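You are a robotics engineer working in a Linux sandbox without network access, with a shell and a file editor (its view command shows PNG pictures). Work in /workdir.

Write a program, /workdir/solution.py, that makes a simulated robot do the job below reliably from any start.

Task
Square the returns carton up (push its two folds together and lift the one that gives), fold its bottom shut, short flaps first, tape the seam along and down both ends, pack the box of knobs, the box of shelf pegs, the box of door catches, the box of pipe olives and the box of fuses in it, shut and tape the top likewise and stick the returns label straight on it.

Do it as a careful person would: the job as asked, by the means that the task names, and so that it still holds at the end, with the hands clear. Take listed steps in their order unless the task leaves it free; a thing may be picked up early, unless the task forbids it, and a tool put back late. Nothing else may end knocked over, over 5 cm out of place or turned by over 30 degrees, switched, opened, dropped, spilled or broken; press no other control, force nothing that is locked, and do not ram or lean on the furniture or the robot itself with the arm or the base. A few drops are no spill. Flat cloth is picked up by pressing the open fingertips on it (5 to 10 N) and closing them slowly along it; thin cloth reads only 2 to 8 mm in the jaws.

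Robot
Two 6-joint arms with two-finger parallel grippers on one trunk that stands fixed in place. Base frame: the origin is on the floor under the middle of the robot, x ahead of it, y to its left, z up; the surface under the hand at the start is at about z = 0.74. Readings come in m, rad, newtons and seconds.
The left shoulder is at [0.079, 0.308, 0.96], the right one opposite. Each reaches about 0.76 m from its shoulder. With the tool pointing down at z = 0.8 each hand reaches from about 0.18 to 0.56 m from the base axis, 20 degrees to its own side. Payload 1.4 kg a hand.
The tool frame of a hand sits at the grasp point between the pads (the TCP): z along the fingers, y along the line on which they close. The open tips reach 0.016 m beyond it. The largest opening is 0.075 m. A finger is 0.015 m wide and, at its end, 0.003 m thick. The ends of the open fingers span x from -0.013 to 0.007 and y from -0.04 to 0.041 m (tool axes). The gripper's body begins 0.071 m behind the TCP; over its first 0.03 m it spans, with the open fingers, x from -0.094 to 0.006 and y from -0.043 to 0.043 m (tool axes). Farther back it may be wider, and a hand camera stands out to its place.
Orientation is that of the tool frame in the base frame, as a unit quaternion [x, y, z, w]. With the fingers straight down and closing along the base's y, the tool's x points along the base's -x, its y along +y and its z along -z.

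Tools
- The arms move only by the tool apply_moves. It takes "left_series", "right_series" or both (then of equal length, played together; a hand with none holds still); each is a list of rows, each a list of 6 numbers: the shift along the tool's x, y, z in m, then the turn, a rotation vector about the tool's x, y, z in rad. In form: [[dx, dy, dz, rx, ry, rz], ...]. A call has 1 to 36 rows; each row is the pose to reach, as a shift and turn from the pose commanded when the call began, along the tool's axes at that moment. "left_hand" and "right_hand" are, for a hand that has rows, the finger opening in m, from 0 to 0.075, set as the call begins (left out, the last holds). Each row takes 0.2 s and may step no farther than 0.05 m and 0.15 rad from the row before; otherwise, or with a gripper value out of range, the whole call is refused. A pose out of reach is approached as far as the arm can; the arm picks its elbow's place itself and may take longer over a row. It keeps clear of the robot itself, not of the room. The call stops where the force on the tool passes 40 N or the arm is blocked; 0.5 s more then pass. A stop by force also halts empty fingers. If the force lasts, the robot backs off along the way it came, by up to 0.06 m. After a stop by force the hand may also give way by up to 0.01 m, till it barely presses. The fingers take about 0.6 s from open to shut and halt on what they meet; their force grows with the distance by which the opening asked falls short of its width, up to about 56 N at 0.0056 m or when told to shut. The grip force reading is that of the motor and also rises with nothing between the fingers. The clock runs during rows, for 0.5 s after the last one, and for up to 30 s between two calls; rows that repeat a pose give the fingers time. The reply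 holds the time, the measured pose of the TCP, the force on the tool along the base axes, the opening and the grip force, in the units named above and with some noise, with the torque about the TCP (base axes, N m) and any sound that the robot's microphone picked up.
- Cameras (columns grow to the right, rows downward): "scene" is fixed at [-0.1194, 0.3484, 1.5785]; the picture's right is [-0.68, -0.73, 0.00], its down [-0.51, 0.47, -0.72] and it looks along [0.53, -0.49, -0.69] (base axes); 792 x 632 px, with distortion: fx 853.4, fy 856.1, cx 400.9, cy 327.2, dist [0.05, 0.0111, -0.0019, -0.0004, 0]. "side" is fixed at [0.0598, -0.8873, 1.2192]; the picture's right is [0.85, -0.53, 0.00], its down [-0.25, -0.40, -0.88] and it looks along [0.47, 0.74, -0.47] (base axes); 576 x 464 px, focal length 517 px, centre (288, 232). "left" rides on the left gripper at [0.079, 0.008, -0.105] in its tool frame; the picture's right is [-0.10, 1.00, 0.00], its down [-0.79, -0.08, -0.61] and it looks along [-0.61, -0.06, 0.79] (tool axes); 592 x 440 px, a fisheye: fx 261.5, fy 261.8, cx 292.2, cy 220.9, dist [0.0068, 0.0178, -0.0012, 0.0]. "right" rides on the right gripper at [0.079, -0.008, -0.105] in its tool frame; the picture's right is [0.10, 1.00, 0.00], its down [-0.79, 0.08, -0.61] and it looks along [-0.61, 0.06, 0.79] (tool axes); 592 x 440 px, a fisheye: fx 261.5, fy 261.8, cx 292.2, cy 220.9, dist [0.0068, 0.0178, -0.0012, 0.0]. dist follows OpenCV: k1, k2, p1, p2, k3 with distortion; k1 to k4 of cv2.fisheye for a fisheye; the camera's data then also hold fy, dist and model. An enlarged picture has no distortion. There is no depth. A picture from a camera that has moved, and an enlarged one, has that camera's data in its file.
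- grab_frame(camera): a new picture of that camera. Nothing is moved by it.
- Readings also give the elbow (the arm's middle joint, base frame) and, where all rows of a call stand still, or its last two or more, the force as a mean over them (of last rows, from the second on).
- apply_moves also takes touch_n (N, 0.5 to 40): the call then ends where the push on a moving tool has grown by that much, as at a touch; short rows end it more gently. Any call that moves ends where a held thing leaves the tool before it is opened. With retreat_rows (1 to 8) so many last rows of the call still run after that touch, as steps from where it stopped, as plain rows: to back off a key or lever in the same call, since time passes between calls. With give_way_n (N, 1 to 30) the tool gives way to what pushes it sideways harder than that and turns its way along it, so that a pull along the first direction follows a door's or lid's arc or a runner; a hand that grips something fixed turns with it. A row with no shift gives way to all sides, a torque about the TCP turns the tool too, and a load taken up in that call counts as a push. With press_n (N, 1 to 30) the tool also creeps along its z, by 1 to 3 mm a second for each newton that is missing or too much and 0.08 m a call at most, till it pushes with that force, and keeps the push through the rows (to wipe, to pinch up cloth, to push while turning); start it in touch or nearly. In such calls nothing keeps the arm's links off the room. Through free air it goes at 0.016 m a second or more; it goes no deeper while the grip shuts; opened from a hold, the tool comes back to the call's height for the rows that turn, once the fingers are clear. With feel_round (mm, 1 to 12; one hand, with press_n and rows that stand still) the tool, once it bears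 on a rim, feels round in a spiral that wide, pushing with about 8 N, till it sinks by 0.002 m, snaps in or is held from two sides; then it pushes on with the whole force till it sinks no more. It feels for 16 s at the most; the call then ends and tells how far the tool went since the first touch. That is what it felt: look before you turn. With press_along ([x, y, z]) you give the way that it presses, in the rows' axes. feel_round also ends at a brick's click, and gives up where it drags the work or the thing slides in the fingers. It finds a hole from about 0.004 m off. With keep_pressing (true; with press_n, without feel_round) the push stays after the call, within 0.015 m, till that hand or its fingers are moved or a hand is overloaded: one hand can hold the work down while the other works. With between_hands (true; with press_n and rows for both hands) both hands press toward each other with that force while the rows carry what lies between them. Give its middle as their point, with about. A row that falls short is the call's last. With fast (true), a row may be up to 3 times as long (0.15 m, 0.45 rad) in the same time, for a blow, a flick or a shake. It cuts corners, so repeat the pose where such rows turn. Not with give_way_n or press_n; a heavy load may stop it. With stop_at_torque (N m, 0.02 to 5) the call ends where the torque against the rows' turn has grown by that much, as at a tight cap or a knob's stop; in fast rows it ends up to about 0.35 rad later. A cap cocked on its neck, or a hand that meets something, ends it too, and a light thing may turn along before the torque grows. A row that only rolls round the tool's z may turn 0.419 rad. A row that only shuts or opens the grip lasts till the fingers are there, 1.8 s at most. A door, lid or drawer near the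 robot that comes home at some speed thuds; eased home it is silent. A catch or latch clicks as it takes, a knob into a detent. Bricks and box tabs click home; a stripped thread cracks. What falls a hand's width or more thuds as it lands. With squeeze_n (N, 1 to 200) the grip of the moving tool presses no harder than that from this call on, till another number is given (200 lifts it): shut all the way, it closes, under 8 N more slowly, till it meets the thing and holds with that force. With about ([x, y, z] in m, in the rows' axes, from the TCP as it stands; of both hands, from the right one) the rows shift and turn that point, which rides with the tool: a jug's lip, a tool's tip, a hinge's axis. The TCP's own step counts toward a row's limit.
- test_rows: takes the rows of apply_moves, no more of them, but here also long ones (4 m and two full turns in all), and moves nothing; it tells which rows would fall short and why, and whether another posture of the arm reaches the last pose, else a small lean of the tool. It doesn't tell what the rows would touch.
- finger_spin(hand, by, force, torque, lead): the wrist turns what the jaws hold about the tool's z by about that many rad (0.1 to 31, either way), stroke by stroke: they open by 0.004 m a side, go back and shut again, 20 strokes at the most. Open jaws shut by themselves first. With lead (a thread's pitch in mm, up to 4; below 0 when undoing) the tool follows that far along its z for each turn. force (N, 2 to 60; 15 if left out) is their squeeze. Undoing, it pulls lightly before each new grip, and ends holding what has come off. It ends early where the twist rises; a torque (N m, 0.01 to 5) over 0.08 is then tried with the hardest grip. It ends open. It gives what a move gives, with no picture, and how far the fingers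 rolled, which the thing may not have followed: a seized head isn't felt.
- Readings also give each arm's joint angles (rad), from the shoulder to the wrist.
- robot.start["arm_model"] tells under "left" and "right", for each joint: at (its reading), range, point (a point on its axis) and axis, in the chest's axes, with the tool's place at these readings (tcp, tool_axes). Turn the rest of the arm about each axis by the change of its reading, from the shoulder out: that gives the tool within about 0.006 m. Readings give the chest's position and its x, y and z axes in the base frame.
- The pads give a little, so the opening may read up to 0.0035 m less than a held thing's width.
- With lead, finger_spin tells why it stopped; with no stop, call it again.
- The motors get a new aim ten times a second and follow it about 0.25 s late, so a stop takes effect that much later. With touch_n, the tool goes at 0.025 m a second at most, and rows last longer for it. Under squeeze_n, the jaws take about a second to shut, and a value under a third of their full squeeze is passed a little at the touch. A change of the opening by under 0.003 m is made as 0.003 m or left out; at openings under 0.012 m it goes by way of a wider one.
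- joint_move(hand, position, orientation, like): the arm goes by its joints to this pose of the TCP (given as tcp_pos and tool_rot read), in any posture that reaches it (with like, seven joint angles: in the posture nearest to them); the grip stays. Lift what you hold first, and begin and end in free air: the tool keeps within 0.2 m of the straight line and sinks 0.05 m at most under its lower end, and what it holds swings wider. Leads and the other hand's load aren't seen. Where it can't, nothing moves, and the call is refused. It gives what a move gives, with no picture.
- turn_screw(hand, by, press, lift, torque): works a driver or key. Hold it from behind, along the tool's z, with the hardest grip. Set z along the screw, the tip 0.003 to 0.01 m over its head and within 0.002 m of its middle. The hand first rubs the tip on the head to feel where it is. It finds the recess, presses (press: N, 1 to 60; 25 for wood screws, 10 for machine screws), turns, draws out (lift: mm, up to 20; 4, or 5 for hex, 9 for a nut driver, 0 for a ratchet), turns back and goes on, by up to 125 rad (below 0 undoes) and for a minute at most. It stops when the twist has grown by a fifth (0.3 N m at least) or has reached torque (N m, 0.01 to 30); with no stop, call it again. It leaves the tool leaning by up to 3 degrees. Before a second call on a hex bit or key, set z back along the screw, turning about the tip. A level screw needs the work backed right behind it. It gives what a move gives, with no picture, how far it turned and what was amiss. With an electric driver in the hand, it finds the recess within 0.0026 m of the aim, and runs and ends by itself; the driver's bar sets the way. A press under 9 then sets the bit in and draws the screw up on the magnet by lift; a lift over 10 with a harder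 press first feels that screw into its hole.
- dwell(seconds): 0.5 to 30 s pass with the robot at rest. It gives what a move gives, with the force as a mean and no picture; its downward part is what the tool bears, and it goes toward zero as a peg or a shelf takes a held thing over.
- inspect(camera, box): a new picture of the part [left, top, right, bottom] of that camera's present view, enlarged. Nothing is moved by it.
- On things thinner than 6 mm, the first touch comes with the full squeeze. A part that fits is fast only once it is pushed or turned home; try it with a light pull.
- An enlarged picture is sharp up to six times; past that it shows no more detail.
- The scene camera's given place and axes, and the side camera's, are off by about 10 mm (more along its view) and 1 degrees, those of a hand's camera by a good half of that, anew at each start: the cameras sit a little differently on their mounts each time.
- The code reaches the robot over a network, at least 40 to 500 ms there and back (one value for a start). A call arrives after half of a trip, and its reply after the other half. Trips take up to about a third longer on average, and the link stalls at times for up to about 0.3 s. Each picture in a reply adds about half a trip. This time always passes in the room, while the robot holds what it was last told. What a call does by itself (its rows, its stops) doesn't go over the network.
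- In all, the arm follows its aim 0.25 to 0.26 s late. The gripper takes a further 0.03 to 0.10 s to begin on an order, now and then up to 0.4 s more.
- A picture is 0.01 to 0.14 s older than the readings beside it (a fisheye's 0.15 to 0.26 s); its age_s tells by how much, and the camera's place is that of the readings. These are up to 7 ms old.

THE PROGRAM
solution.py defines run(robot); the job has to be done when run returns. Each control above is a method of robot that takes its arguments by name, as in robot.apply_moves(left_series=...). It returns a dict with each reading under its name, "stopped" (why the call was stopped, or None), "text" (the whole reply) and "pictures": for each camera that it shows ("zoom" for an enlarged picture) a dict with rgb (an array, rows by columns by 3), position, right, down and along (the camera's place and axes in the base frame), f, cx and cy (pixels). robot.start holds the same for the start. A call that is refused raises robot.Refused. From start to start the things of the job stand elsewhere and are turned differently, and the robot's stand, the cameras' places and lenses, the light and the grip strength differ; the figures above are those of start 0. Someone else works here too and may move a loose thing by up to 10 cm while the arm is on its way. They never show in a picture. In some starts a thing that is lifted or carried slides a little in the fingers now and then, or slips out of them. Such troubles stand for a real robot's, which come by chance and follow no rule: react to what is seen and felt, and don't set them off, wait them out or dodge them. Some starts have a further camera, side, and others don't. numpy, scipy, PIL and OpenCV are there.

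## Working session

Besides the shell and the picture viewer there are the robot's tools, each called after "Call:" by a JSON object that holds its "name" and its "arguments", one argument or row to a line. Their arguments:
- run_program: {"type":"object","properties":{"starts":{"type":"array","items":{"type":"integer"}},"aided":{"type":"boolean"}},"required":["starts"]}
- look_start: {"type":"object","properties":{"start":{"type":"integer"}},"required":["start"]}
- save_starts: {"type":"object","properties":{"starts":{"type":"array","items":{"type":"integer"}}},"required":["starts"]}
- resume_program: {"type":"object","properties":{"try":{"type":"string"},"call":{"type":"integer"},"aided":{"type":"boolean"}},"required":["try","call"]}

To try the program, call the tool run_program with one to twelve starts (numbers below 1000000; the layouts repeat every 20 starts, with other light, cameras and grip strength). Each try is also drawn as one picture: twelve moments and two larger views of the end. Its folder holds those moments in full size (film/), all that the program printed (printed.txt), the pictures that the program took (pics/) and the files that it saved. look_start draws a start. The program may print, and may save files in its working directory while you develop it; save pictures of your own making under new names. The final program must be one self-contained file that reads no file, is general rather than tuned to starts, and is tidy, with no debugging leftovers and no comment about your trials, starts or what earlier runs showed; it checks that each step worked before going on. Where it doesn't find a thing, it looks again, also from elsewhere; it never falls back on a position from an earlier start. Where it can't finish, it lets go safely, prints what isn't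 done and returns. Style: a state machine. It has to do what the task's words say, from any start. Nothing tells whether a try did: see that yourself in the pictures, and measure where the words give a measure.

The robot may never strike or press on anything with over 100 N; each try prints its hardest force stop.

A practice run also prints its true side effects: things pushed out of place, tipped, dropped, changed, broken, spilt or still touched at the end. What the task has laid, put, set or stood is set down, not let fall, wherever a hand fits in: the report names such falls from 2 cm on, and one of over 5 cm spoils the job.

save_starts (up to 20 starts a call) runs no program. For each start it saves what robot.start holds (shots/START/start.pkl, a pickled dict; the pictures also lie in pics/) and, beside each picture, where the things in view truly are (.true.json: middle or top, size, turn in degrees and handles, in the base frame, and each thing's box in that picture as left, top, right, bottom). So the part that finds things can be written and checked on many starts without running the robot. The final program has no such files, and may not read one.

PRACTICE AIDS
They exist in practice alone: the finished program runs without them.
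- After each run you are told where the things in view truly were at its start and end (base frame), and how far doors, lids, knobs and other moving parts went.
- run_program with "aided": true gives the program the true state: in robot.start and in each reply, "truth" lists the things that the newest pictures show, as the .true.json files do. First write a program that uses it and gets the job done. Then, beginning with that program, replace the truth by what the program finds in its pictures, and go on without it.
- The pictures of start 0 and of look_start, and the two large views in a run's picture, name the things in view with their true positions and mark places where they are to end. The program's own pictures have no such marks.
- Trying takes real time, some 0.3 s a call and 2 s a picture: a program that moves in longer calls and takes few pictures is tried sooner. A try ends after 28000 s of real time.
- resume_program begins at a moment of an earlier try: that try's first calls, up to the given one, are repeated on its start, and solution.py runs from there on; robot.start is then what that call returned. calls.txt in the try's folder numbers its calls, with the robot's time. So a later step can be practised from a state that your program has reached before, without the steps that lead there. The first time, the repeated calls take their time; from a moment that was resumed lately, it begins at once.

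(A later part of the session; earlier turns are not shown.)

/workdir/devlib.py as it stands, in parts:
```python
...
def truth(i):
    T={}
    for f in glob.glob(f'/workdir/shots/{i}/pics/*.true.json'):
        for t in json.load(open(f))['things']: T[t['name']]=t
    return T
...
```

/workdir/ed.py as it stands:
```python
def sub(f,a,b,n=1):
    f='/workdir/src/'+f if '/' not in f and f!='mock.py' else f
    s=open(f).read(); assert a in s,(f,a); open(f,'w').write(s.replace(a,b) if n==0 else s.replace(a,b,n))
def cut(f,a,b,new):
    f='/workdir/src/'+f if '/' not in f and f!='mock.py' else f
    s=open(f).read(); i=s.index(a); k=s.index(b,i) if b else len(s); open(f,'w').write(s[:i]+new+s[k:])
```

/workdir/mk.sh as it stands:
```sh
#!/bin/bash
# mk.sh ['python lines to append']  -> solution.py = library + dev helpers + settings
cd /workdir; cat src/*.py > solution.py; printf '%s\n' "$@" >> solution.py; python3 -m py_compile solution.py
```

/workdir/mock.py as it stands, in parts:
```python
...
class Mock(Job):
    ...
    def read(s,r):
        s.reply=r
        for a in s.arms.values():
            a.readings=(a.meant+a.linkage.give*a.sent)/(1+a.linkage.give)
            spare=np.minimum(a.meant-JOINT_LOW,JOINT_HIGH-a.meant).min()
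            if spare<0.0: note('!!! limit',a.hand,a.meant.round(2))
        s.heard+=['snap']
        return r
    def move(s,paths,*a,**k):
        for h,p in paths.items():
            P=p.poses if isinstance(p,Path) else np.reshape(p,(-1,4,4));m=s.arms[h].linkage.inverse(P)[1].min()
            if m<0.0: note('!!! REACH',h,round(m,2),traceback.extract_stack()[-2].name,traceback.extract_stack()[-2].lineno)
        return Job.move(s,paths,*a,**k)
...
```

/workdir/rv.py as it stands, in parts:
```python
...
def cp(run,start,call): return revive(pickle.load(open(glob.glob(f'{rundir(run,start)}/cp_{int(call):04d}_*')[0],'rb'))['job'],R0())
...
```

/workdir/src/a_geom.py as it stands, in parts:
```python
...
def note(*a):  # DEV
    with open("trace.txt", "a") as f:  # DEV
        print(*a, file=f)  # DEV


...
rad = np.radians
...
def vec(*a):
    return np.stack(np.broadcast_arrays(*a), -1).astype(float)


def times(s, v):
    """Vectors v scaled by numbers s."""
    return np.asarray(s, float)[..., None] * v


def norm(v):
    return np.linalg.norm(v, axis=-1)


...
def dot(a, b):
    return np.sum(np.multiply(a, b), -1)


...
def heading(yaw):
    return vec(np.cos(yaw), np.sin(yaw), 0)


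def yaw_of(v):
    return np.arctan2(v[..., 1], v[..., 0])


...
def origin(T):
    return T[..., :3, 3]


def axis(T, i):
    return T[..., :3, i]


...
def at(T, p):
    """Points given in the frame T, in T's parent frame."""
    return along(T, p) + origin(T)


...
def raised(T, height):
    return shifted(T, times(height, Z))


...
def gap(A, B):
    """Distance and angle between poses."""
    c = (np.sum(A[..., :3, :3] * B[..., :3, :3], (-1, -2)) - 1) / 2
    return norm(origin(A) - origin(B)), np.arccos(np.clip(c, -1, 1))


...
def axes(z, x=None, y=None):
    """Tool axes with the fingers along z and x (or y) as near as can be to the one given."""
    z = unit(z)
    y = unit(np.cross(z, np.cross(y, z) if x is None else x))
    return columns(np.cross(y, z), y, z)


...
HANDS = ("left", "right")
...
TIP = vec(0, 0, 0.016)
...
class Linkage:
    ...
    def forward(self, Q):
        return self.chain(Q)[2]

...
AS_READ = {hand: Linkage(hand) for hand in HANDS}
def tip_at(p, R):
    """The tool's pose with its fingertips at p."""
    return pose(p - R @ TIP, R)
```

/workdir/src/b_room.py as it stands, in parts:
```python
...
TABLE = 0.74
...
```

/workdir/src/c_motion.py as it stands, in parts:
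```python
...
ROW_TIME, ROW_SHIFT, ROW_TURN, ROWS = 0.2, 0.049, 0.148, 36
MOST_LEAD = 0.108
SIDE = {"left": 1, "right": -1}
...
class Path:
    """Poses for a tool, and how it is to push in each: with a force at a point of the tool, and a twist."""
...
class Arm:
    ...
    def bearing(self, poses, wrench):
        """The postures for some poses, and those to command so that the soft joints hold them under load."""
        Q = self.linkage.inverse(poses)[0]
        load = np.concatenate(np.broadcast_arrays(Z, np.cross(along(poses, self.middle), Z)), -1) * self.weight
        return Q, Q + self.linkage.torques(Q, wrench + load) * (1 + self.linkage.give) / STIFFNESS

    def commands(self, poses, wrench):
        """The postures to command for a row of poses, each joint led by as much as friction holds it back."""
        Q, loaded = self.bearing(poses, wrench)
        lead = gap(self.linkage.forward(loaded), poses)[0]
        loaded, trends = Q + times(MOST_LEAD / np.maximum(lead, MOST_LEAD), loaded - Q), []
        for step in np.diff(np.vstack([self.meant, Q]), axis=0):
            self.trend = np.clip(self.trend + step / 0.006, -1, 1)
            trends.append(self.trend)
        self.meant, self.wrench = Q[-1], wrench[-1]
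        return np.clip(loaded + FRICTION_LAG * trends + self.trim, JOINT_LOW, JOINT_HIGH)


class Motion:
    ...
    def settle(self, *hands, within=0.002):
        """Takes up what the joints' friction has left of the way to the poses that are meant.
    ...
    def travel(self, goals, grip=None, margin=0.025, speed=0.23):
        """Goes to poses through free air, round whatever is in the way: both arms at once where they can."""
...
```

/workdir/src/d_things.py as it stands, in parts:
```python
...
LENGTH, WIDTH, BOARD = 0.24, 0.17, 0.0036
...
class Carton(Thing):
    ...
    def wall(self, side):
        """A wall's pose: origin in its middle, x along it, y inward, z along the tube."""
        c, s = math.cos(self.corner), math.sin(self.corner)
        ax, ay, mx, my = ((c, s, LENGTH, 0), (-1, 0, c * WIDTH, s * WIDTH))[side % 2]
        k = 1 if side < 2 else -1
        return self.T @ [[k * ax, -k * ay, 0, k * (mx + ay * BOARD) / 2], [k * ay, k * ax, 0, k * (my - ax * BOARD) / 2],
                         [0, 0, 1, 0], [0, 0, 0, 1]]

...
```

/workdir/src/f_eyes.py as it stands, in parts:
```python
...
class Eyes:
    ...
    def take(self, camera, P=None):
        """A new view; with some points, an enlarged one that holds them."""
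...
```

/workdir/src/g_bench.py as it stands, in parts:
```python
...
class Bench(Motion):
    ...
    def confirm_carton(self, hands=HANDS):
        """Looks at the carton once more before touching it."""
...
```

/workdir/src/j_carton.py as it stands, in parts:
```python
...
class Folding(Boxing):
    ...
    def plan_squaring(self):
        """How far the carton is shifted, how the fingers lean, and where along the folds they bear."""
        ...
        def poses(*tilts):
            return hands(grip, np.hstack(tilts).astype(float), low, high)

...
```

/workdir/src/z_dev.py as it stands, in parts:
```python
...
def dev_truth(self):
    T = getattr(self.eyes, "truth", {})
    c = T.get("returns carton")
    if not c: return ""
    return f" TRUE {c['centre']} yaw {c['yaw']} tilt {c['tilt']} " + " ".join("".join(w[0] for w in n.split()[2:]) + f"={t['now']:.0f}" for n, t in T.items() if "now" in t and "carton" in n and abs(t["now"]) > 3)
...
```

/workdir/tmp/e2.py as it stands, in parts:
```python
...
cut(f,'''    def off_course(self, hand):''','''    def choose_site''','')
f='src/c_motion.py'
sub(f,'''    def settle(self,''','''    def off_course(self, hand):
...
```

View /workdir/tmp/a.png

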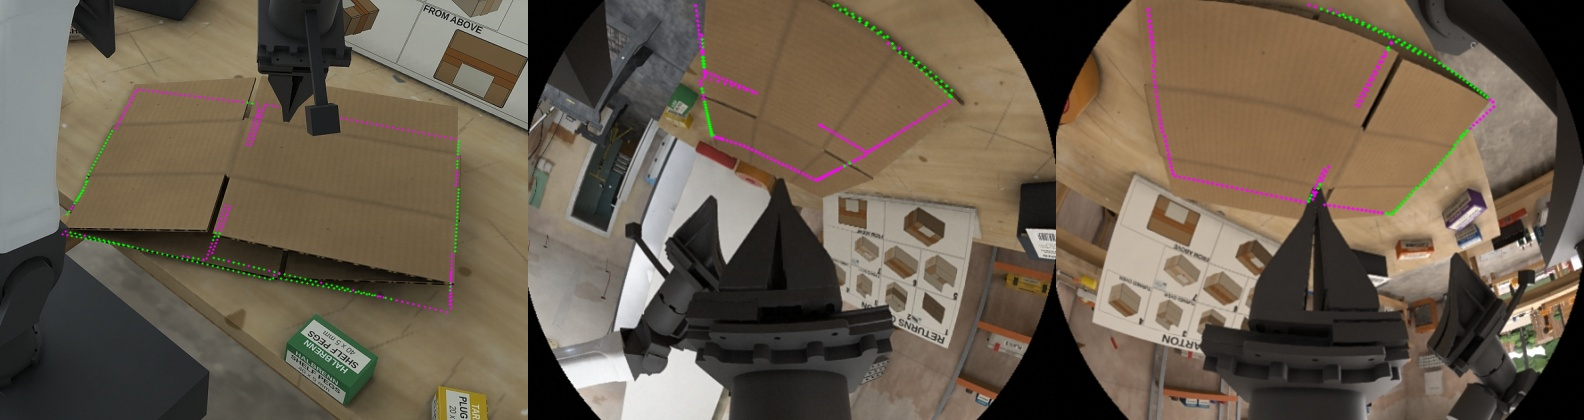

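```bash
cd /workdir; cat > tmp/x_sq.py <<'E'
def ff2(carton, angle, style, force, lean0, rlean, off=0.0):
    left_lean, left_out, right_out, place = style
    u = heading(yaw_of(axis(carton.T, 0)))
    v = np.cross(Z, u)
    foot = origin(carton.wall(3)) * (1, 1, 0) + (TABLE + BOARD) * Z + times(place, v)
    left_fold = foot - LENGTH / 2 * u
    right_fold = foot + LENGTH / 2 * u + WIDTH * (times(np.cos(rad(angle)), u) + times(np.sin(rad(angle)), Z))
    def leaning(lean, out):
        return axes(times(np.sin(rad(lean)), u) + times(out, v) - times(np.cos(rad(lean)), Z), x=-v)
    R = leaning(np.interp(angle, (2, 20, 45, 90, 120), rlean), right_out)
    deep = np.interp(angle, (2, 14, 45, 100), (0.007, 0.012, 0.02, 0.028))
    right = tip_at(right_fold - times(0.003 + 0.2 * deep + off, R[..., 1]) + times(deep, R[..., 2]), R)
    R = leaning(lean0 + (45 - lean0) * np.interp(angle, (14, 100), (0, 1)), left_out)
    left = tip_at(left_fold - times(0.004 + off, u) + times(np.interp(angle, (45, 70), (0, 0.009)), Z), R)
    down = rad(np.interp(angle, (0, 60, 105), (0, 24.6, 69)))
    push = times(force, -times(np.cos(down), u) - times(np.sin(down), Z))
    stay = (times(-dot(push, u) * np.interp(angle, (20, 45), (0.8, 1)), u)
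            - times(np.interp(angle, (20, 60), (8, 0)) * np.minimum(np.divide(force, 4), 1), Z))
    return {"left": (left, stay), "right": (right, push)}
def EXPERIMENT(self):
    global MOST_LEAD
    MOST_LEAD = 0.114
    shift, style = self.plan_squaring()
    def fingers(angle, force=0.0, **more):
        found = ff2(carton, np.atleast_1d(angle).astype(float), style, force, LEAN0, RLEAN, **more)
        return {hand: Path(*found[hand]) for hand in HANDS}
    def tell():
        self.eyes.take("scene"); note("  ", dev_truth(self), {h: round(float(gap(AS_READ[h].forward(a.sent), a.reported)[0]), 3) for h, a in self.arms.items()}, "d", round(float(norm(at(self.arms["left"].now, TIP) - at(self.arms["right"].now, TIP))), 4))
    carton = self.carton
    self.travel({hand: raised(path.poses[0], 0.05) for hand, path in fingers(2, off=0.014).items()}, dict.fromkeys(HANDS, 0))
    self.confirm_carton()
    carton = self.carton
    self.move({hand: raised(path.poses, vec(0.03, 0.005)) for hand, path in fingers(2, off=0.014).items()})
    self.settle(*HANDS)
    self.move({hand: raised(path.poses, -0.002) for hand, path in fingers(2, off=0.01).items()}, speed=0.05)
    self.move(fingers(2, 3), speed=0.05)
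    self.move(fingers(2, 10), speed=0.08); tell()
    self.move(fingers(np.linspace(4, 18, 8), 10), speed=0.05); tell()
    for f in (12, 14, 16, 18, 20):
        self.move(fingers(18, f), speed=0.05, hold=2); tell()
E
./mk.sh "$(cat tmp/x_sq.py)" 'LEAN0,RLEAN=6,(-2,5,15,32,38)' 'RESUME="053"'; grep -n "TIP =\|^STIFF\|^FRICTION" src/a_geom.py; sed -n 60,95p src/f_eyes.py
```

```text
188:STIFFNESS = vec(80, 80, 80, 10, 10, 10)
189:FRICTION_LAG = vec(4, 10, 10, 7, 7, 5) / 1000
191:TIP = vec(0, 0, 0.016)
            whole = self.aligned(self.fixed[camera])
            uv = whole.project(P)
            middle = np.clip((uv.min(0) + uv.max(0)) / 2, 0, whole.size)
            half = whole.size * np.clip((np.ptp(uv, axis=0) / whole.size).max() / 2 + 0.06, 0.1, 0.5)
            middle = np.clip(middle, half, whole.size - half)
            reply = self.motion.robot.inspect(camera=camera, box=[int(v) for v in (*middle - half, *middle + half)])
        self.truth = {t["name"]: t for t in reply.get("truth", [])}  # DEV
        return self.view(next(iter(reply["pictures"].values())), camera)

    def view(self, picture, camera):
        view = View(picture, camera)
        view.arms = {hand: (arm.joints, arm.width, arm.held) for hand, arm in self.arms.items()}
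        if camera in HANDS:
            view.mounted = inv(self.arms[camera].reported) @ view.given
        view.call = self.motion.calls()  # DEV
        return self.aligned(view)

    @staticmethod
    def camera(view, errors):
        if view.camera in HANDS:
            return Linkage(view.camera, errors).camera(view.arms[view.camera][0], view.mounted)
        return nudged(view.given, errors)

    def aligned(self, view):
        """The view with its camera, and the robot in it, where they are now thought to have been."""
        view.T = self.camera(view, self.errors[SPAN[view.camera]])
        balls = {hand: np.column_stack(self.arms[hand].linkage.balls(*state)) for hand, state in view.arms.items()}
        view.screen = np.vstack([np.delete(b, CAMERA, 0) if hand == view.camera else b for hand, b in balls.items()])
        return view

    def expect(self, carton, sigma):
        """Says where the carton should be now, and how far off that may be."""
        self.carton = carton
        self.cov[CARTON], self.cov[:, CARTON] = 0, 0
        self.cov[CARTON, CARTON] = np.diag(sigma ** 2)
        self.motion.room["carton"] = carton.blocks()
```

Call:
{"name": "resume_program", "arguments": {
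  "try": "053_start27",
  "call": 83,
  "aided": true
}}

```text
start 27: the program ran to its end; ended at 155 s after 23 calls; force stops 0; side effects: rt carton back is still touched; rt carton left is still touched; picture: runs/054_start27/film.png
truly, at the start (base frame, m): returns carton middle [0.409, -0.207, 0.742], turned -64.0 degrees; box of knobs middle [0.349, 0.018, 0.758], turned 63.0 degrees; returns carton inside top [0.369, -0.227, 0.828], turned -64.0 degrees; box of shelf pegs middle [0.474, 0.02, 0.755], turned -82.0 degrees; box of door catches middle [0.501, 0.134, 0.757], turned 139.0 degrees; box of pipe olives middle [0.366, 0.197, 0.756], turned -174.0 degrees; box of fuses middle [0.621, -0.036, 0.754], turned -92.0 degrees; returns label middle [0.636, 0.101, 0.815], turned -70.0 degrees; returns carton left bottom flap middle [0.313, -0.215, 0.749], turned to 0.0 degrees (shut 90.0, open 0.0); returns carton front bottom flap middle [0.325, -0.248, 0.742], turned to 0.0 degrees (shut 90.0, open 0.0); returns carton left wall middle [0.394, -0.176, 0.749], turned to 2.0 degrees (shut 90.0, open 0.0); returns carton left top flap middle [0.475, -0.137, 0.749], turned to 0.0 degrees (shut 90.0, open 0.0); returns carton front top flap middle [0.494, -0.167, 0.742], turned to 0.0 degrees (shut 90.0, open 0.0); returns carton back bottom flap middle [0.398, -0.401, 0.752], turned to 0.0 degrees (shut 90.0, open 0.0); returns carton back wall middle [0.482, -0.361, 0.752], turned to 178.0 degrees (shut 90.0, open 0.0); returns carton right bottom flap middle [0.416, -0.431, 0.745], turned to -0.0 degrees (shut 90.0, open 0.0)
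truly, at the end (base frame, m): returns carton middle [0.404, -0.198, 0.751], turned -66.0 degrees; box of knobs middle [0.348, 0.055, 0.758], turned 30.0 degrees; returns carton inside top [0.36, -0.21, 0.838], turned -66.0 degrees; box of shelf pegs middle [0.303, -0.462, 0.755], turned 90.0 degrees; box of door catches middle [0.501, 0.134, 0.757], turned 139.0 degrees; box of pipe olives middle [0.366, 0.197, 0.756], turned -174.0 degrees; box of fuses middle [0.322, -0.584, 0.754], turned -148.0 degrees; returns label middle [0.636, 0.101, 0.815], turned -70.0 degrees; returns carton left wall middle [0.389, -0.166, 0.755], turned to 2.0 degrees (shut 90.0, open 0.0); returns carton right wall middle [0.488, -0.384, 0.77], turned to 2.0 degrees (shut 90.0, open 0.0); returns carton back wall middle [0.473, -0.351, 0.774], turned to 178.0 degrees (shut 90.0, open 0.0); returns carton left bottom flap middle [0.307, -0.203, 0.755], turned to 0.0 degrees (shut 90.0, open 0.0); returns carton right bottom flap middle [0.406, -0.421, 0.77], turned to -0.0 degrees (shut 90.0, open 0.0); returns carton left top flap middle [0.471, -0.128, 0.756], turned to 0.0 degrees (shut 90.0, open 0.0); returns carton right top flap middle [0.57, -0.347, 0.77], turned to -0.0 degrees (shut 90.0, open 0.0); returns carton front bottom flap middle [0.318, -0.237, 0.751], turned to 0.0 degrees (shut 90.0, open 0.0)
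truly, parts that move: returns carton left bottom flap turns from 90 (shut) to 0 (open) degrees: 0 at the start, 0 to 0 on the way, 0 at the end; returns carton front bottom flap turns from 90 (shut) to 0 (open) degrees: 0 at the start, 0 to 0 on the way, 0 at the end; returns carton left wall turns from 90 (shut) to 0 (open) degrees: 2 at the start, 2 to 2 on the way, 2 at the end; returns carton left top flap turns from 90 (shut) to 0 (open) degrees: 0 at the start, 0 to 0 on the way, 0 at the end; returns carton front top flap turns from 90 (shut) to 0 (open) degrees: 0 at the start, 0 to 0 on the way, 0 at the end; returns carton back bottom flap turns from 90 (shut) to 0 (open) degrees: 0 at the start, 0 to 0 on the way, 0 at the end; returns carton back wall turns from 90 (shut) to 0 (open) degrees: 178 at the start, 178 to 178 on the way, 178 at the end; returns carton right bottom flap turns from 90 (shut) to 0 (open) degrees: -0 at the start, -0 to -0 on the way, -0 at the end
```

```bash
cd /workdir; sed 's/^ *//' runs/054_start27/trace.txt | cut -c1-200
```

```text
resumed /workdir/runs/053_start27/cp_0083_SQUARE.pkl
plan square the carton: 0.0206 (86 of 108)
squaring 0.02 [25] [0.1] [0.25] [0.] 0.035 0.034
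[84] t=133.8 l p=[345,-78,810] e=[0,1,1] a=1 F=[-1,1,0] w=35 r p=[538,-479,805] e=[-2,3,-3] a=1 F=[2,-2,0] w=30
see watch [87] sc+le+ri share 0.98 n 364 0.98/0.97/1.00 p [ 0.445 -0.281  0.747] wall [ 0.408 -0.204  0.742] yaw -64.3 up 0.00 corner 2 flaps [3, 0, -1, 6] TRUE [0.409, -0.207, 0.742] yaw -64.0 tilt 0
[88] t=136.7 l p=[347,-78,766] e=[1,1,2] a=0 F=[1,-1,0] w=0 r p=[540,-480,764] e=[0,3,1] a=0 F=[1,0,1] w=0
[89] t=137.8 l p=[344,-76,761] e=[-1,3,-3] a=0 F=[0,0,0] w=0 r p=[539,-480,760] e=[-1,3,-2] a=1 F=[-4,2,0] w=0
[90] t=139.0 l p=[344,-76,762] e=[-2,3,-3] a=0 F=[-1,2,0] w=0 r p=[542,-484,761] e=[2,-1,-2] a=0 F=[1,0,0] w=0
[91] t=139.9 l p=[348,-81,758] e=[0,1,0] a=0 F=[-2,2,0] w=0 r p=[540,-482,756] e=[1,-2,0] a=0 F=[4,-2,3] w=0
[92] t=141.5 l p=[346,-82,758] e=[-5,10,-2] a=2 F=[-3,7,7] w=0 r p=[533,-467,756] e=[-1,4,-2] a=1 F=[3,-4,1] w=0
[93] t=143.1 l p=[345,-78,757] e=[-7,13,-2] a=3 F=[-5,11,11] w=0 r p=[531,-460,756] e=[-3,10,-2] a=2 F=[7,-9,2] w=0
TRUE [0.405, -0.197, 0.742] yaw -65.0 tilt 0 bw=178 {'left': 0.056, 'right': 0.068} d 0.423
[95] t=145.1 l p=[344,-78,758] e=[-8,13,-2] a=3 F=[-2,7,11] w=0 r p=[525,-460,787] e=[-7,3,-13] a=3 F=[7,-10,0] w=0
TRUE [0.404, -0.198, 0.751] yaw -66.0 tilt 4 bw=178 {'left': 0.054, 'right': 0.069} d 0.4231
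[97] t=147.0 l p=[343,-77,757] e=[-8,14,-2] a=4 F=[-2,9,10] w=0 r p=[526,-461,788] e=[-6,2,-11] a=2 F=[5,-12,0] w=0
TRUE [0.404, -0.198, 0.751] yaw -66.0 tilt 4 bw=178 {'left': 0.068, 'right': 0.084} d 0.4256
[99] t=149.0 l p=[343,-76,757] e=[-9,15,-3] a=4 F=[-5,12,9] w=0 r p=[526,-461,790] e=[-6,2,-9] a=2 F=[4,-13,0] w=0
TRUE [0.404, -0.198, 0.752] yaw -66.0 tilt 5 bw=178 {'left': 0.083, 'right': 0.099} d 0.4272
[101] t=150.9 l p=[343,-75,757] e=[-9,17,-3] a=4 F=[-6,12,10] w=0 r p=[527,-461,790] e=[-5,2,-9] a=2 F=[5,-14,0] w=0
TRUE [0.404, -0.198, 0.752] yaw -66.0 tilt 5 bw=178 {'left': 0.098, 'right': 0.1} d 0.4286
[103] t=152.9 l p=[342,-73,756] e=[-10,18,-3] a=4 F=[-8,15,9] w=0 r p=[527,-461,789] e=[-5,2,-11] a=2 F=[8,-15,1] w=0
TRUE [0.404, -0.198, 0.751] yaw -66.0 tilt 4 bw=178 {'left': 0.113, 'right': 0.101} d 0.4304
[105] t=154.9 l p=[342,-73,756] e=[-10,18,-4] a=4 F=[-5,14,9] w=0 r p=[527,-461,789] e=[-5,2,-11] a=2 F=[7,-13,1] w=0
TRUE [0.404, -0.198, 0.751] yaw -66.0 tilt 4 bw=178 {'left': 0.121, 'right': 0.102} d 0.4309
```

```bash
cd /workdir; ./mk.sh "$(cat tmp/x_sq.py)" 'LEAN0,RLEAN=-6,(7,12,18,32,38)' 'RESUME="053"'
```

```text
(no output)
```

Call:
{"name": "resume_program", "arguments": {
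  "try": "053_start27",
  "call": 83,
  "aided": true
}}

```text
start 27: the program crashed; ended at 153 s after 17 calls; force stops 0; side effects: none; picture: runs/055_start27/film.png
truly, at the start (base frame, m): returns carton middle [0.409, -0.207, 0.742], turned -64.0 degrees; box of knobs middle [0.349, 0.018, 0.758], turned 63.0 degrees; returns carton inside top [0.369, -0.227, 0.828], turned -64.0 degrees; box of shelf pegs middle [0.474, 0.02, 0.755], turned -82.0 degrees; box of door catches middle [0.501, 0.134, 0.757], turned 139.0 degrees; box of pipe olives middle [0.366, 0.197, 0.756], turned -174.0 degrees; box of fuses middle [0.621, -0.036, 0.754], turned -92.0 degrees; returns label middle [0.636, 0.101, 0.815], turned -70.0 degrees; returns carton left bottom flap middle [0.313, -0.215, 0.749], turned to 0.0 degrees (shut 90.0, open 0.0); returns carton front bottom flap middle [0.325, -0.248, 0.742], turned to 0.0 degrees (shut 90.0, open 0.0); returns carton left wall middle [0.394, -0.176, 0.749], turned to 2.0 degrees (shut 90.0, open 0.0); returns carton left top flap middle [0.475, -0.137, 0.749], turned to 0.0 degrees (shut 90.0, open 0.0); returns carton front top flap middle [0.494, -0.167, 0.742], turned to 0.0 degrees (shut 90.0, open 0.0); returns carton back bottom flap middle [0.398, -0.401, 0.752], turned to 0.0 degrees (shut 90.0, open 0.0); returns carton back wall middle [0.482, -0.361, 0.752], turned to 178.0 degrees (shut 90.0, open 0.0); returns carton right bottom flap middle [0.416, -0.431, 0.745], turned to -0.0 degrees (shut 90.0, open 0.0)
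truly, at the end (base frame, m): returns carton middle [0.406, -0.201, 0.742], turned -65.0 degrees; box of knobs middle [0.348, 0.055, 0.758], turned 30.0 degrees; returns carton inside top [0.366, -0.22, 0.829], turned -65.0 degrees; box of shelf pegs middle [0.303, -0.462, 0.755], turned 90.0 degrees; box of door catches middle [0.501, 0.134, 0.757], turned 139.0 degrees; box of pipe olives middle [0.366, 0.197, 0.756], turned -174.0 degrees; box of fuses middle [0.322, -0.584, 0.754], turned -148.0 degrees; returns label middle [0.636, 0.101, 0.815], turned -70.0 degrees; returns carton left wall middle [0.392, -0.169, 0.749], turned to 2.0 degrees (shut 90.0, open 0.0); returns carton right wall middle [0.493, -0.387, 0.745], turned to 2.0 degrees (shut 90.0, open 0.0); returns carton left bottom flap middle [0.31, -0.207, 0.749], turned to 0.1 degrees (shut 90.0, open 0.0); returns carton left top flap middle [0.473, -0.131, 0.749], turned to 0.1 degrees (shut 90.0, open 0.0); returns carton back wall middle [0.478, -0.355, 0.752], turned to 178.0 degrees (shut 90.0, open 0.0); returns carton right top flap middle [0.575, -0.349, 0.745], turned to 0.1 degrees (shut 90.0, open 0.0); returns carton right bottom flap middle [0.412, -0.425, 0.745], turned to 0.0 degrees (shut 90.0, open 0.0); returns carton front bottom flap middle [0.321, -0.241, 0.742], turned to -0.0 degrees (shut 90.0, open 0.0)
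truly, parts that move: returns carton left bottom flap turns from 90 (shut) to 0 (open) degrees: 0 at the start, 0 to 0.1 on the way, 0.1 at the end; returns carton front bottom flap turns from 90 (shut) to 0 (open) degrees: 0 at the start, 0 to 0 on the way, -0 at the end; returns carton left wall turns from 90 (shut) to 0 (open) degrees: 2 at the start, 2 to 2 on the way, 2 at the end; returns carton left top flap turns from 90 (shut) to 0 (open) degrees: 0 at the start, 0 to 0.1 on the way, 0.1 at the end; returns carton front top flap turns from 90 (shut) to 0 (open) degrees: 0 at the start, 0 to 0 on the way, 0 at the end; returns carton back bottom flap turns from 90 (shut) to 0 (open) degrees: 0 at the start, 0 to 0 on the way, 0 at the end; returns carton back wall turns from 90 (shut) to 0 (open) degrees: 178 at the start, 178 to 178 on the way, 178 at the end; returns carton right bottom flap turns from 90 (shut) to 0 (open) degrees: -0 at the start, -0 to -0 on the way, 0 at the end
Traceback (most recent call last):
  File "solution.py", line 2937, in run
    try: (EXPERIMENT or Job.run)(job)
         ~~~~~~~~~~~~~~~~~~~~~~~^^^^^
  File "solution.py", line 2979, in EXPERIMENT
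    self.move(fingers(18, f), speed=0.05, hold=2); tell()
    ~~~~~~~~~^^^^^^^^^^^^^^^^^^^^^^^^^^^^^^^^^^^^
  File "solution.py", line 557, in move
    self.send({hand: self.arms[hand].commands(between(poses[i], poses[i + 1], s),
    ~~~~~~~~~^^^^^^^^^^^^^^^^^^^^^^^^^^^^^^^^^^^^^^^^^^^^^^^^^^^^^^^^^^^^^^^^^^^^
  File "solution.py", line 584, in send
    self.check(reply, postures)
    ~~~~~~~~~~^^^^^^^^^^^^^^^^^
  File "solution.py", line 597, in check
    raise (Slipped if "left the tool" in why else Trouble)(why.split(";")[0])
<run_path>.Trouble: stopped in row 4 (left hand): the arm was blocked (hand on something outside)
```

```bash
cd /workdir; sed 's/^ *//' runs/055_start27/trace.txt | cut -c1-200 | tail -17
```

```text
File "solution.py", line 2979, in EXPERIMENT
self.move(fingers(18, f), speed=0.05, hold=2); tell()
~~~~~~~~~^^^^^^^^^^^^^^^^^^^^^^^^^^^^^^^^^^^^
File "solution.py", line 557, in move
self.send({hand: self.arms[hand].commands(between(poses[i], poses[i + 1], s),
~~~~~~~~~^^^^^^^^^^^^^^^^^^^^^^^^^^^^^^^^^^^^^^^^^^^^^^^^^^^^^^^^^^^^^^^^^^^^
wrench[i] + times(s, wrench[i + 1] - wrench[i]))
^^^^^^^^^^^^^^^^^^^^^^^^^^^^^^^^^^^^^^^^^^^^^^^^
for hand, (poses, wrench) in ways.items()}, grip, **options)
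^^^^^^^^^^^^^^^^^^^^^^^^^^^^^^^^^^^^^^^^^^^^^^^^^^^^^^^^^^^^
File "solution.py", line 584, in send
self.check(reply, postures)
~~~~~~~~~~^^^^^^^^^^^^^^^^^
File "solution.py", line 597, in check
raise (Slipped if "left the tool" in why else Trouble)(why.split(";")[0])
<run_path>.Trouble: stopped in row 4 (left hand): the arm was blocked (hand on something outside)
```

```bash
cd /workdir; sed 's/^ *//' runs/055_start27/trace.txt | cut -c1-250 | sed -n 9,19p; sed -n 186,303p src/a_geom.py
```

```text
[91] t=143.3 l p=[346,-84,758] e=[-7,11,-2] a=3 F=[-4,9,9] w=0 r p=[530,-463,756] e=[-3,6,-2] a=1 F=[3,-7,2] w=0
TRUE [0.407, -0.201, 0.742] yaw -65.0 tilt 0 bw=178 {'left': 0.065, 'right': 0.07} d 0.4258
[93] t=145.5 l p=[346,-83,758] e=[-7,11,-1] a=3 F=[1,3,8] w=0 r p=[528,-461,791] e=[-4,1,-9] a=1 F=[7,-10,0] w=0
TRUE [0.406, -0.2, 0.752] yaw -65.0 tilt 5 bw=178 {'left': 0.064, 'right': 0.072} d 0.4258
[95] t=147.5 l p=[345,-81,758] e=[-7,13,-2] a=3 F=[-5,9,7] w=0 r p=[529,-462,792] e=[-3,1,-8] a=1 F=[6,-12,1] w=0
TRUE [0.406, -0.2, 0.752] yaw -65.0 tilt 5 bw=178 {'left': 0.078, 'right': 0.087} d 0.4283
[97] t=149.5 l p=[345,-81,758] e=[-8,13,-2] a=3 F=[-3,8,8] w=0 r p=[530,-462,794] e=[-2,0,-7] a=1 F=[8,-14,0] w=0
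TRUE [0.406, -0.2, 0.752] yaw -65.0 tilt 5 bw=178 {'left': 0.092, 'right': 0.102} d 0.4301
[99] t=151.9 l p=[335,-66,760] e=[-17,28,1] a=8 F=[0,0,0] w=0 r p=[539,-470,798] e=[7,-8,-2] a=3 F=[-1,0,0] w=0 | stopped: stopped in row 4 (left hand): the arm was blocked (hand on something outside); the commanded pose is now the measured one
!!! CRASH Traceback (most recent call last):
File "solution.py", line 2937, in run
JOINT_LOW = vec(-2.58, -1.535, 0.34, -1.535, -1.42, -2.059)
JOINT_HIGH = vec(2.58, 2.059, 3.054, 1.535, 1.42, 2.059)
STIFFNESS = vec(80, 80, 80, 10, 10, 10)
FRICTION_LAG = vec(4, 10, 10, 7, 7, 5) / 1000
OPEN = 0.075
TIP = vec(0, 0, 0.016)
HAND_CAMERA = pose((0.079, 0, -0.105), axes(vec(-0.61, 0, 0.79), x=Y))

HAND_BALLS = np.array([(-0.044, 0, -0.166, 0.036), (-0.044, 0, -0.128, 0.034), (-0.044, 0, -0.092, 0.036),
                       (0.085, 0, -0.115, 0.022), (0.05, 0, -0.11, 0.011), (0.02, 0, -0.105, 0.011)]
                      + [(x, y, -0.083, 0.02) for x in (-0.076, -0.012) for y in (-0.026, 0.026)])
FINGER_BALLS = np.repeat([(-0.052, 0.01, -0.056, 0.018), (-0.032, 0.008, -0.036, 0.014), (-0.01, 0.01, -0.052, 0.016),
                          (-0.008, 0.007, -0.026, 0.012), (-0.006, 0.004, -0.006, 0.009), (-0.003, 0.002, 0.009, 0.007)],
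                         2, axis=0)
FOREARM_BALLS = np.array([(0.027, y, 0.051, 0.05) for y in (-0.035, 0.035)]
                         + [(x, 0, 0.06, 0.036) for x in (0.086, 0.12, 0.155, 0.19)] + [(0.245, 0, 0.06, 0.048)])
FORE, BODY, CAMERA, FINGERS, TIPS = (slice(*s) for s in ((6, 13), (15, 25), (18, 21), (25, 37), (31, 37)))
NO_BALLS = np.zeros((0, 4))


def own_weight(Q):
    """The torques that an arm's weight puts on its joints."""
    _, upper, elbow, wrist, sway, _ = np.moveaxis(Q, -1, 0)
    pitch = upper + elbow + wrist
    at_wrist = (0.93 + 0.57 * np.cos(sway)) * np.sin(pitch)
    at_elbow = at_wrist + 5 * np.sin(upper + elbow - FOREARM_BEND)
    return vec(0, at_elbow + 8.3 * np.sin(upper), at_elbow, at_wrist, 0.57 * np.sin(sway) * np.cos(pitch), 0)


class Linkage:
    """Where an arm truly is for its joints' readings. Its errors are those of its stand (a shift and a tilt),
    of its six readings and of its camera's mount (a shift and a turn along the tool's axes), and how much
    its large and its small joints give beyond their motors."""

    def __init__(self, hand, errors=np.zeros(19)):
        self.base = pose(SHOULDER[hand] + errors[:3], rot((*errors[3:5], 0)))
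        self.offset, self.mount, self.give = errors[5:11], errors[11:17], np.repeat(errors[17:], 3)

    def sag(self, Q):
        return self.offset + self.give / STIFFNESS * own_weight(Q)

    def chain(self, Q):
        """A point on each joint's axis, the axes, and the tool's pose."""
        q = np.moveaxis(Q + self.sag(Q), -1, 0)
        B = self.base[:3, :3]
        out, across, up = heading(q[0]) @ B.T, heading(q[0] + math.pi / 2) @ B.T, B[:, 2]

        def link(angle):
            return times(np.sin(angle), out) + times(np.cos(angle), up)

        pitch = q[1] + q[2] + q[3]
        shoulder = origin(self.base) + SHOULDER_OUT * out
        elbow = shoulder + UPPER_ARM * link(q[1])
        wrist = elbow + FOREARM * link(q[1] + q[2] - FOREARM_BEND)
        ahead, under = link(pitch), link(pitch + math.pi / 2)
        centre = wrist + WRIST_LINK * ahead
        z = times(np.cos(q[4]), ahead) - times(np.sin(q[4]), across)
        side = np.cross(z, under)
        x = times(np.cos(q[5]), under) + times(np.sin(q[5]), side)
        R = columns(x, np.cross(z, x), z)
        points = np.stack(np.broadcast_arrays(origin(self.base), shoulder, elbow, wrist, centre, centre), -2)
        turns = np.stack(np.broadcast_arrays(up, across, across, across, under, z), -2)
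        return points, turns, pose(centre + R @ WRIST_TO_TCP, R)

    def forward(self, Q):
        return self.chain(Q)[2]

    def torques(self, Q, wrench):
        """The joints' torques for a force and a torque at the TCP."""
        points, turns, T = self.chain(Q)
        force, torque = wrench[..., None, :3], wrench[..., None, 3:]
        return dot(turns, torque + np.cross(origin(T)[..., None, :] - points, force))

    def inverse(self, T):
        """Elbow-up readings for a tool pose, and how far (rad) they stay from their limits."""
        T = inv(self.base) @ T
        cx, cy, cz = np.moveaxis(at(T, -WRIST_TO_TCP), -1, 0)
        yaw = np.arctan2(cy, cx)
        out = times(np.cos(yaw), T[..., 0, :3]) + times(np.sin(yaw), T[..., 1, :3])
        across = times(np.cos(yaw), T[..., 1, :3]) - times(np.sin(yaw), T[..., 0, :3])
        pitch = (np.arctan2(out[..., 2], T[..., 2, 2]) + 0.5) % (2 * math.pi) - 0.5
        r = np.hypot(cx, cy) - SHOULDER_OUT - WRIST_LINK * np.sin(pitch)
        h = cz - WRIST_LINK * np.cos(pitch)
        cos_bend = (r * r + h * h - UPPER_ARM ** 2 - FOREARM ** 2) / (2 * UPPER_ARM * FOREARM)
        bend = np.arccos(np.clip(cos_bend, -1, 1))
        upper = np.arctan2(r, h) - np.arctan2(FOREARM * np.sin(bend), UPPER_ARM + FOREARM * np.cos(bend))
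        Q = vec(yaw, upper, bend + FOREARM_BEND, pitch - upper - bend - FOREARM_BEND,
                np.arcsin(np.clip(-across[..., 2], -1, 1)), np.arctan2(across[..., 0], across[..., 1]))
        Q = Q - self.sag(Q - self.sag(Q - self.offset))
        spare = np.minimum(Q - JOINT_LOW, JOINT_HIGH - Q)
        spare[..., 2] = np.minimum(spare[..., 2], 4 * (0.995 - cos_bend))
        return Q, spare.min(-1)

    def camera(self, Q, mounted=HAND_CAMERA):
        return self.forward(Q) @ nudged(mounted, self.mount)

    def balls(self, Q, width, held=NO_BALLS):
        """Middles and radii of the balls that stand for the arm and for what it holds."""
        points, turns, T = self.chain(Q)
        shoulder, elbow, wrist, centre = np.moveaxis(points[..., 1:5, :], -2, 0)
        across, under = turns[..., 1, :], turns[..., 4, :]
        line = unit(wrist - elbow)
        forearm = pose(elbow, columns(line, across, np.cross(line, across)) @ rot(Y, FOREARM_BEND))
        fingers = FINGER_BALLS + (0, width / 2, 0, 0)
        fingers[1::2, 1] *= -1
        tool = np.vstack([HAND_BALLS, fingers, held])
        middles = [np.stack([shoulder + (elbow - shoulder) * s for s in np.linspace(0, 1, 6)], -2),
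                   all_at(forearm, FOREARM_BALLS[:, :3]),
                   np.stack([centre - 0.062 * under, 0.35 * wrist + 0.65 * centre - 0.015 * under], -2), all_at(T, tool[:, :3])]
        return np.concatenate(middles, -2), np.concatenate([[0.042] * 5, [0.047], FOREARM_BALLS[:, 3], [0.038, 0.04], tool[:, 3]])


AS_READ = {hand: Linkage(hand) for hand in HANDS}


def tip_at(p, R):
    """The tool's pose with its fingertips at p."""
    return pose(p - R @ TIP, R)
```

```bash
cd /workdir; cat > tmp/t2.py <<'E'
from rv import *
exec(open('tmp/x_sq.py').read())
job=cp('053',27,83)
style=[25,0.1,0.25,0.]
for name,l0,rl,fs in (('054',6,(-2,5,15,32,38),(16,18,20)),('055',-6,(7,12,18,32,38),(16,18)),('053',25,(-2,-2,10,32,38),(13.5,20,25))):
    for f in fs:
        F=ff2(job.carton,vec(18.),style,f,l0,rl)
        for h in HANDS:
            p=Path(*F[h]);arm=job.arms[h]
            Q,L=arm.bearing(p.poses,p.wrench)
            print(name,f,h,Q[0].round(2),(L-Q)[0].round(2),np.round(gap(arm.linkage.forward(L),p.poses),3).ravel())
E
./py tmp/t2.py; grep -l "blocked" runs/*/trace.txt runs/*/printed.txt 2>/dev/null | head -20; grep -h -B1 "was blocked" runs/*/trace.txt | cut -c1-220 | head -20
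```

```text
054 16 left [-0.88  0.96  1.31  0.69 -0.04 -1.3 ] [-0.02  0.01 -0.03 -0.34  0.03 -0.06] [0.091 0.354]
054 16 right [-0.31  0.94  1.15  0.81 -0.09 -0.75] [ 0.08  0.04  0.06  0.33 -0.24  0.08] [0.13 0.49]
054 18 left [-0.88  0.96  1.31  0.69 -0.04 -1.3 ] [-0.02  0.01 -0.04 -0.38  0.04 -0.07] [0.106 0.411]
054 18 right [-0.31  0.94  1.15  0.81 -0.09 -0.75] [ 0.09  0.05  0.06  0.37 -0.27  0.09] [0.145 0.551]
054 20 left [-0.88  0.96  1.31  0.69 -0.04 -1.3 ] [-0.02  0.01 -0.05 -0.43  0.04 -0.07] [0.122 0.468]
054 20 right [-0.31  0.94  1.15  0.81 -0.09 -0.75] [ 0.09  0.05  0.07  0.41 -0.29  0.1 ] [0.16  0.611]
055 16 left [-0.89  1.19  0.82  1.13 -0.08 -1.31] [-0.02  0.01 -0.03 -0.39  0.04 -0.07] [0.1   0.401]
055 16 right [-0.28  0.86  1.32  0.63  0.   -0.74] [ 0.08  0.04  0.06  0.31 -0.24  0.08] [0.13  0.477]
055 18 left [-0.89  1.19  0.82  1.13 -0.08 -1.31] [-0.02  0.01 -0.03 -0.43  0.05 -0.07] [0.114 0.458]
055 18 right [-0.28  0.86  1.32  0.63  0.   -0.74] [ 0.09  0.04  0.07  0.35 -0.27  0.09] [0.146 0.536]
053 13.5 left [-0.84  0.77  1.8   0.08  0.05 -1.29] [-0.01  0.02 -0.03 -0.18 -0.   -0.03] [0.047 0.182]
053 13.5 right [-0.34  1.03  0.97  0.98 -0.17 -0.76] [ 0.06  0.03  0.05  0.28 -0.19  0.07] [0.109 0.417]
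053 20 left [-0.84  0.77  1.8   0.08  0.05 -1.29] [-0.02  0.01 -0.05 -0.31  0.01 -0.05] [0.098 0.354]
053 20 right [-0.34  1.03  0.97  0.98 -0.17 -0.76] [ 0.09  0.05  0.07  0.41 -0.29  0.1 ] [0.156 0.617]
053 25 left [-0.84  0.77  1.8   0.08  0.05 -1.29] [-0.02 -0.01 -0.07 -0.42  0.03 -0.07] [0.137 0.487]
053 25 right [-0.34  1.03  0.97  0.98 -0.17 -0.76] [ 0.12  0.06  0.09  0.52 -0.36  0.12] [0.19 0.77]
runs/013_start5/trace.txt
runs/026_start5/trace.txt
runs/030_start5/trace.txt
runs/051_start27/trace.txt
runs/055_start27/trace.txt
runs/005_start5/printed.txt
runs/006_start5/printed.txt
runs/051_start27/printed.txt
runs/055_start27/printed.txt
    [23] t=42.7 r p=[ 0.45  -0.361  0.977] e=[-20.   5. -42.] a=[ 3.6  8.9 -0.6] F=[-1.  1. -4.] w=21.8
    [24] t=48.8 r p=[ 0.457 -0.362  0.959] e=[ 72. -24. 100.] a=[-11.3 -24.4   1.9] F=[-2.  0. 12.] w=21.8 | stopped: row 24 the arm was blocked; the 
    [25] t=54.1 r p=[ 0.44  -0.345  0.954] e=[ 70. -28.  94.] a=[-12.1 -23.5   1.7] F=[-0. -2. 10.] w=21.8 | stopped: row 20 the arm was blocked; the 
    [26] t=59.4 r p=[ 0.414 -0.305  0.953] e=[ 66. -21.  89.] a=[ -9.5 -22.2   0.5] F=[ 1. -3. 10.] w=21.8 | stopped: row 20 the arm was blocked; the 
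--
== 90 [91] carton [0.332, -0.236, 0.876] yaw -52.0 tilt 90 inside None | bbf=21 fbf=14 bw=90 rbf=83 lbf=83 ftf=-8 rw=90 lw=90 btf=10
    [92] t=184.6 l p=[ 0.475 -0.132  0.954] e=[ 93. -11. 108.] a=[-13.9 -18.8   5.9] F=[3. 0. 3.] w=0.0 r p=[ 0.316 -0.245  0.924] e=[  6. -28.  29.] a=[-6.3 -4.3 -3.9] F=[-1. -3. -1.] w=0.0 | stopped: row 5 the arm was 
--
    [130] t=264.3 l p=[ 0.336 -0.098  1.008] e=[-1.  5. -0.] a=[0.4 0.1 0.3] F=[ 0.  2. -0.] w=74.9
    [131] t=270.3 l p=[ 0.342 -0.114  0.963] e=[  69. -105.  150.] a=[-31.6 -20.    1.4] F=[-1. -0.  2.] w=74.9 | stopped: row 24 the arm was blocked (hand
--
    [91] t=145.8 l p=[351,-89,755] e=[1,-2,-3] a=1 F=[-2,4,2] w=0 r p=[535,-470,757] e=[1,1,-1] a=1 F=[4,-5,1] w=0
    [92] t=149.1 l p=[351,-88,755] e=[1,-1,-3] a=1 F=[-1,0,-1] w=0 r p=[541,-471,758] e=[6,-1,-1] a=2 F=[-1,0,0] w=0 | stopped: stopped in row 10 (left hand): the arm was blocked (hand on something outside); the commande
!!! TROUBLE SQUARE stopped in row 10 (left hand): the arm was blocked (hand on something outside)
--
    [110] t=169.0 l p=[352,-90,757] e=[2,0,-1] a=1 F=[0,4,2] w=0 r p=[532,-471,757] e=[-2,2,-1] a=1 F=[3,-3,0] w=0
    [111] t=172.4 l p=[350,-86,756] e=[-1,4,-2] a=1 F=[0,2,3] w=0 r p=[539,-475,757] e=[5,-2,-1] a=2 F=[0,0,0] w=0 | stopped: stopped in row 10 (left hand): the arm was blocked (hand on something outside); the commanded 
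!!! TROUBLE SQUARE stopped in row 10 (left hand): the arm was blocked (hand on something outside)
--
    TRUE [0.406, -0.2, 0.752] yaw -65.0 tilt 5 bw=178 {'left': 0.092, 'right': 0.102} d 0.4301
```

```bash
cd /workdir; ./py - <<'E'
from ed import *
sub('src/c_motion.py','''        lead = gap(self.linkage.forward(loaded), poses)[0]
        loaded, trends = Q + times(MOST_LEAD / np.maximum(lead, MOST_LEAD), loaded - Q), []''','''        lead = np.abs(loaded - Q).max(-1)
        loaded, trends = Q + times(MOST_LEAD / np.maximum(lead, MOST_LEAD), loaded - Q), []''')
sub('src/c_motion.py','MOST_LEAD = 0.108','MOST_LEAD = 0.38')
s=open('tmp/x_sq.py').read()
s=s.replace("MOST_LEAD = 0.114","MOST_LEAD = 0.7")
s=s.replace("stay = (times(-dot(push, u) * np.interp(angle, (20, 45), (0.8, 1)), u)","stay = (times(np.minimum(-dot(push, u) * np.interp(angle, (20, 45), (0.8, 1)), 14), u)").replace("(8, 0)","(11, 0)")
s=s.replace("for f in (12, 14, 16, 18, 20):","for f in (15, 17, 19, 21, 23, 25, 27):")
s=s.replace("{h: round(float(gap(AS_READ[h].forward(a.sent), a.reported)[0]), 3) for h, a in self.arms.items()}","{h: (np.round(gap(AS_READ[h].forward(a.sent), a.reported), 3), (a.sent - a.readings).round(2)) for h, a in self.arms.items()}")
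s=s.replace("self.move(fingers(18, f), speed=0.05, hold=2); tell()","self.move(fingers(18, f), speed=0.05, hold=1); tell()\n        if self.eyes.truth['returns carton left wall']['now'] > 8: break")
s=s.replace('def EXPERIMENT(self):','def EXPERIMENT(self):\n    try: X2(self)\n    except Trouble as t: note("TROUBLE", t)\ndef X2(self):')
open('tmp/x_sq.py','w').write(s)
E
./mk.sh "$(cat tmp/x_sq.py)" 'LEAN0,RLEAN=8,(0,7,15,32,38)' 'RESUME="053"'
```

```text
(no output)
```

Call:
{"name": "resume_program", "arguments": {
  "try": "053_start27",
  "call": 83,
  "aided": true
}}

```text
start 27: the program ran to its end; ended at 151 s after 18 calls; force stops 0; side effects: none; picture: runs/056_start27/film.png
truly, at the start (base frame, m): returns carton middle [0.409, -0.207, 0.742], turned -64.0 degrees; box of knobs middle [0.349, 0.018, 0.758], turned 63.0 degrees; returns carton inside top [0.369, -0.227, 0.828], turned -64.0 degrees; box of shelf pegs middle [0.474, 0.02, 0.755], turned -82.0 degrees; box of door catches middle [0.501, 0.134, 0.757], turned 139.0 degrees; box of pipe olives middle [0.366, 0.197, 0.756], turned -174.0 degrees; box of fuses middle [0.621, -0.036, 0.754], turned -92.0 degrees; returns label middle [0.636, 0.101, 0.815], turned -70.0 degrees; returns carton left bottom flap middle [0.313, -0.215, 0.749], turned to 0.0 degrees (shut 90.0, open 0.0); returns carton front bottom flap middle [0.325, -0.248, 0.742], turned to 0.0 degrees (shut 90.0, open 0.0); returns carton left wall middle [0.394, -0.176, 0.749], turned to 2.0 degrees (shut 90.0, open 0.0); returns carton left top flap middle [0.475, -0.137, 0.749], turned to 0.0 degrees (shut 90.0, open 0.0); returns carton front top flap middle [0.494, -0.167, 0.742],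 turned to 0.0 degrees (shut 90.0, open 0.0); returns carton back bottom flap middle [0.398, -0.401, 0.752], turned to 0.0 degrees (shut 90.0, open 0.0); returns carton back wall middle [0.482, -0.361, 0.752], turned to 178.0 degrees (shut 90.0, open 0.0); returns carton right bottom flap middle [0.416, -0.431, 0.745], turned to -0.0 degrees (shut 90.0, open 0.0)
truly, at the end (base frame, m): returns carton middle [0.404, -0.198, 0.742], turned -65.0 degrees; box of knobs middle [0.348, 0.055, 0.758], turned 30.0 degrees; returns carton inside top [0.363, -0.217, 0.829], turned -65.0 degrees; box of shelf pegs middle [0.303, -0.462, 0.755], turned 90.0 degrees; box of door catches middle [0.501, 0.134, 0.757], turned 139.0 degrees; box of pipe olives middle [0.366, 0.197, 0.756], turned -174.0 degrees; box of fuses middle [0.322, -0.584, 0.754], turned -148.0 degrees; returns label middle [0.636, 0.101, 0.815], turned -70.0 degrees; returns carton right wall middle [0.489, -0.385, 0.745], turned to 2.0 degrees (shut 90.0, open 0.0); returns carton left wall middle [0.389, -0.166, 0.749], turned to 2.0 degrees (shut 90.0, open 0.0); returns carton back wall middle [0.474, -0.352, 0.752], turned to 178.0 degrees (shut 90.0, open 0.0); returns carton right top flap middle [0.571, -0.347, 0.745], turned to 0.1 degrees (shut 90.0, open 0.0); returns carton left bottom flap middle [0.307, -0.204, 0.749], turned to 0.1 degrees (shut 90.0, open 0.0); returns carton right bottom flap middle [0.407, -0.422, 0.745], turned to 0.1 degrees (shut 90.0, open 0.0); returns carton left top flap middle [0.471, -0.129, 0.749], turned to 0.1 degrees (shut 90.0, open 0.0); returns carton back top flap middle [0.56, -0.313, 0.751], turned to 0.3 degrees (shut 90.0, open 0.0)
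truly, parts that move: returns carton left bottom flap turns from 90 (shut) to 0 (open) degrees: 0 at the start, 0 to 0.1 on the way, 0.1 at the end; returns carton front bottom flap turns from 90 (shut) to 0 (open) degrees: 0 at the start, 0 to 0 on the way, 0 at the end; returns carton left wall turns from 90 (shut) to 0 (open) degrees: 2 at the start, 2 to 2 on the way, 2 at the end; returns carton left top flap turns from 90 (shut) to 0 (open) degrees: 0 at the start, 0 to 0.1 on the way, 0.1 at the end; returns carton front top flap turns from 90 (shut) to 0 (open) degrees: 0 at the start, 0 to 0 on the way, 0 at the end; returns carton back bottom flap turns from 90 (shut) to 0 (open) degrees: 0 at the start, 0 to 0 on the way, 0 at the end; returns carton back wall turns from 90 (shut) to 0 (open) degrees: 178 at the start, 178 to 178 on the way, 178 at the end; returns carton right bottom flap turns from 90 (shut) to 0 (open) degrees: -0 at the start, -0 to 0.1 on the way, 0.1 at the end
```

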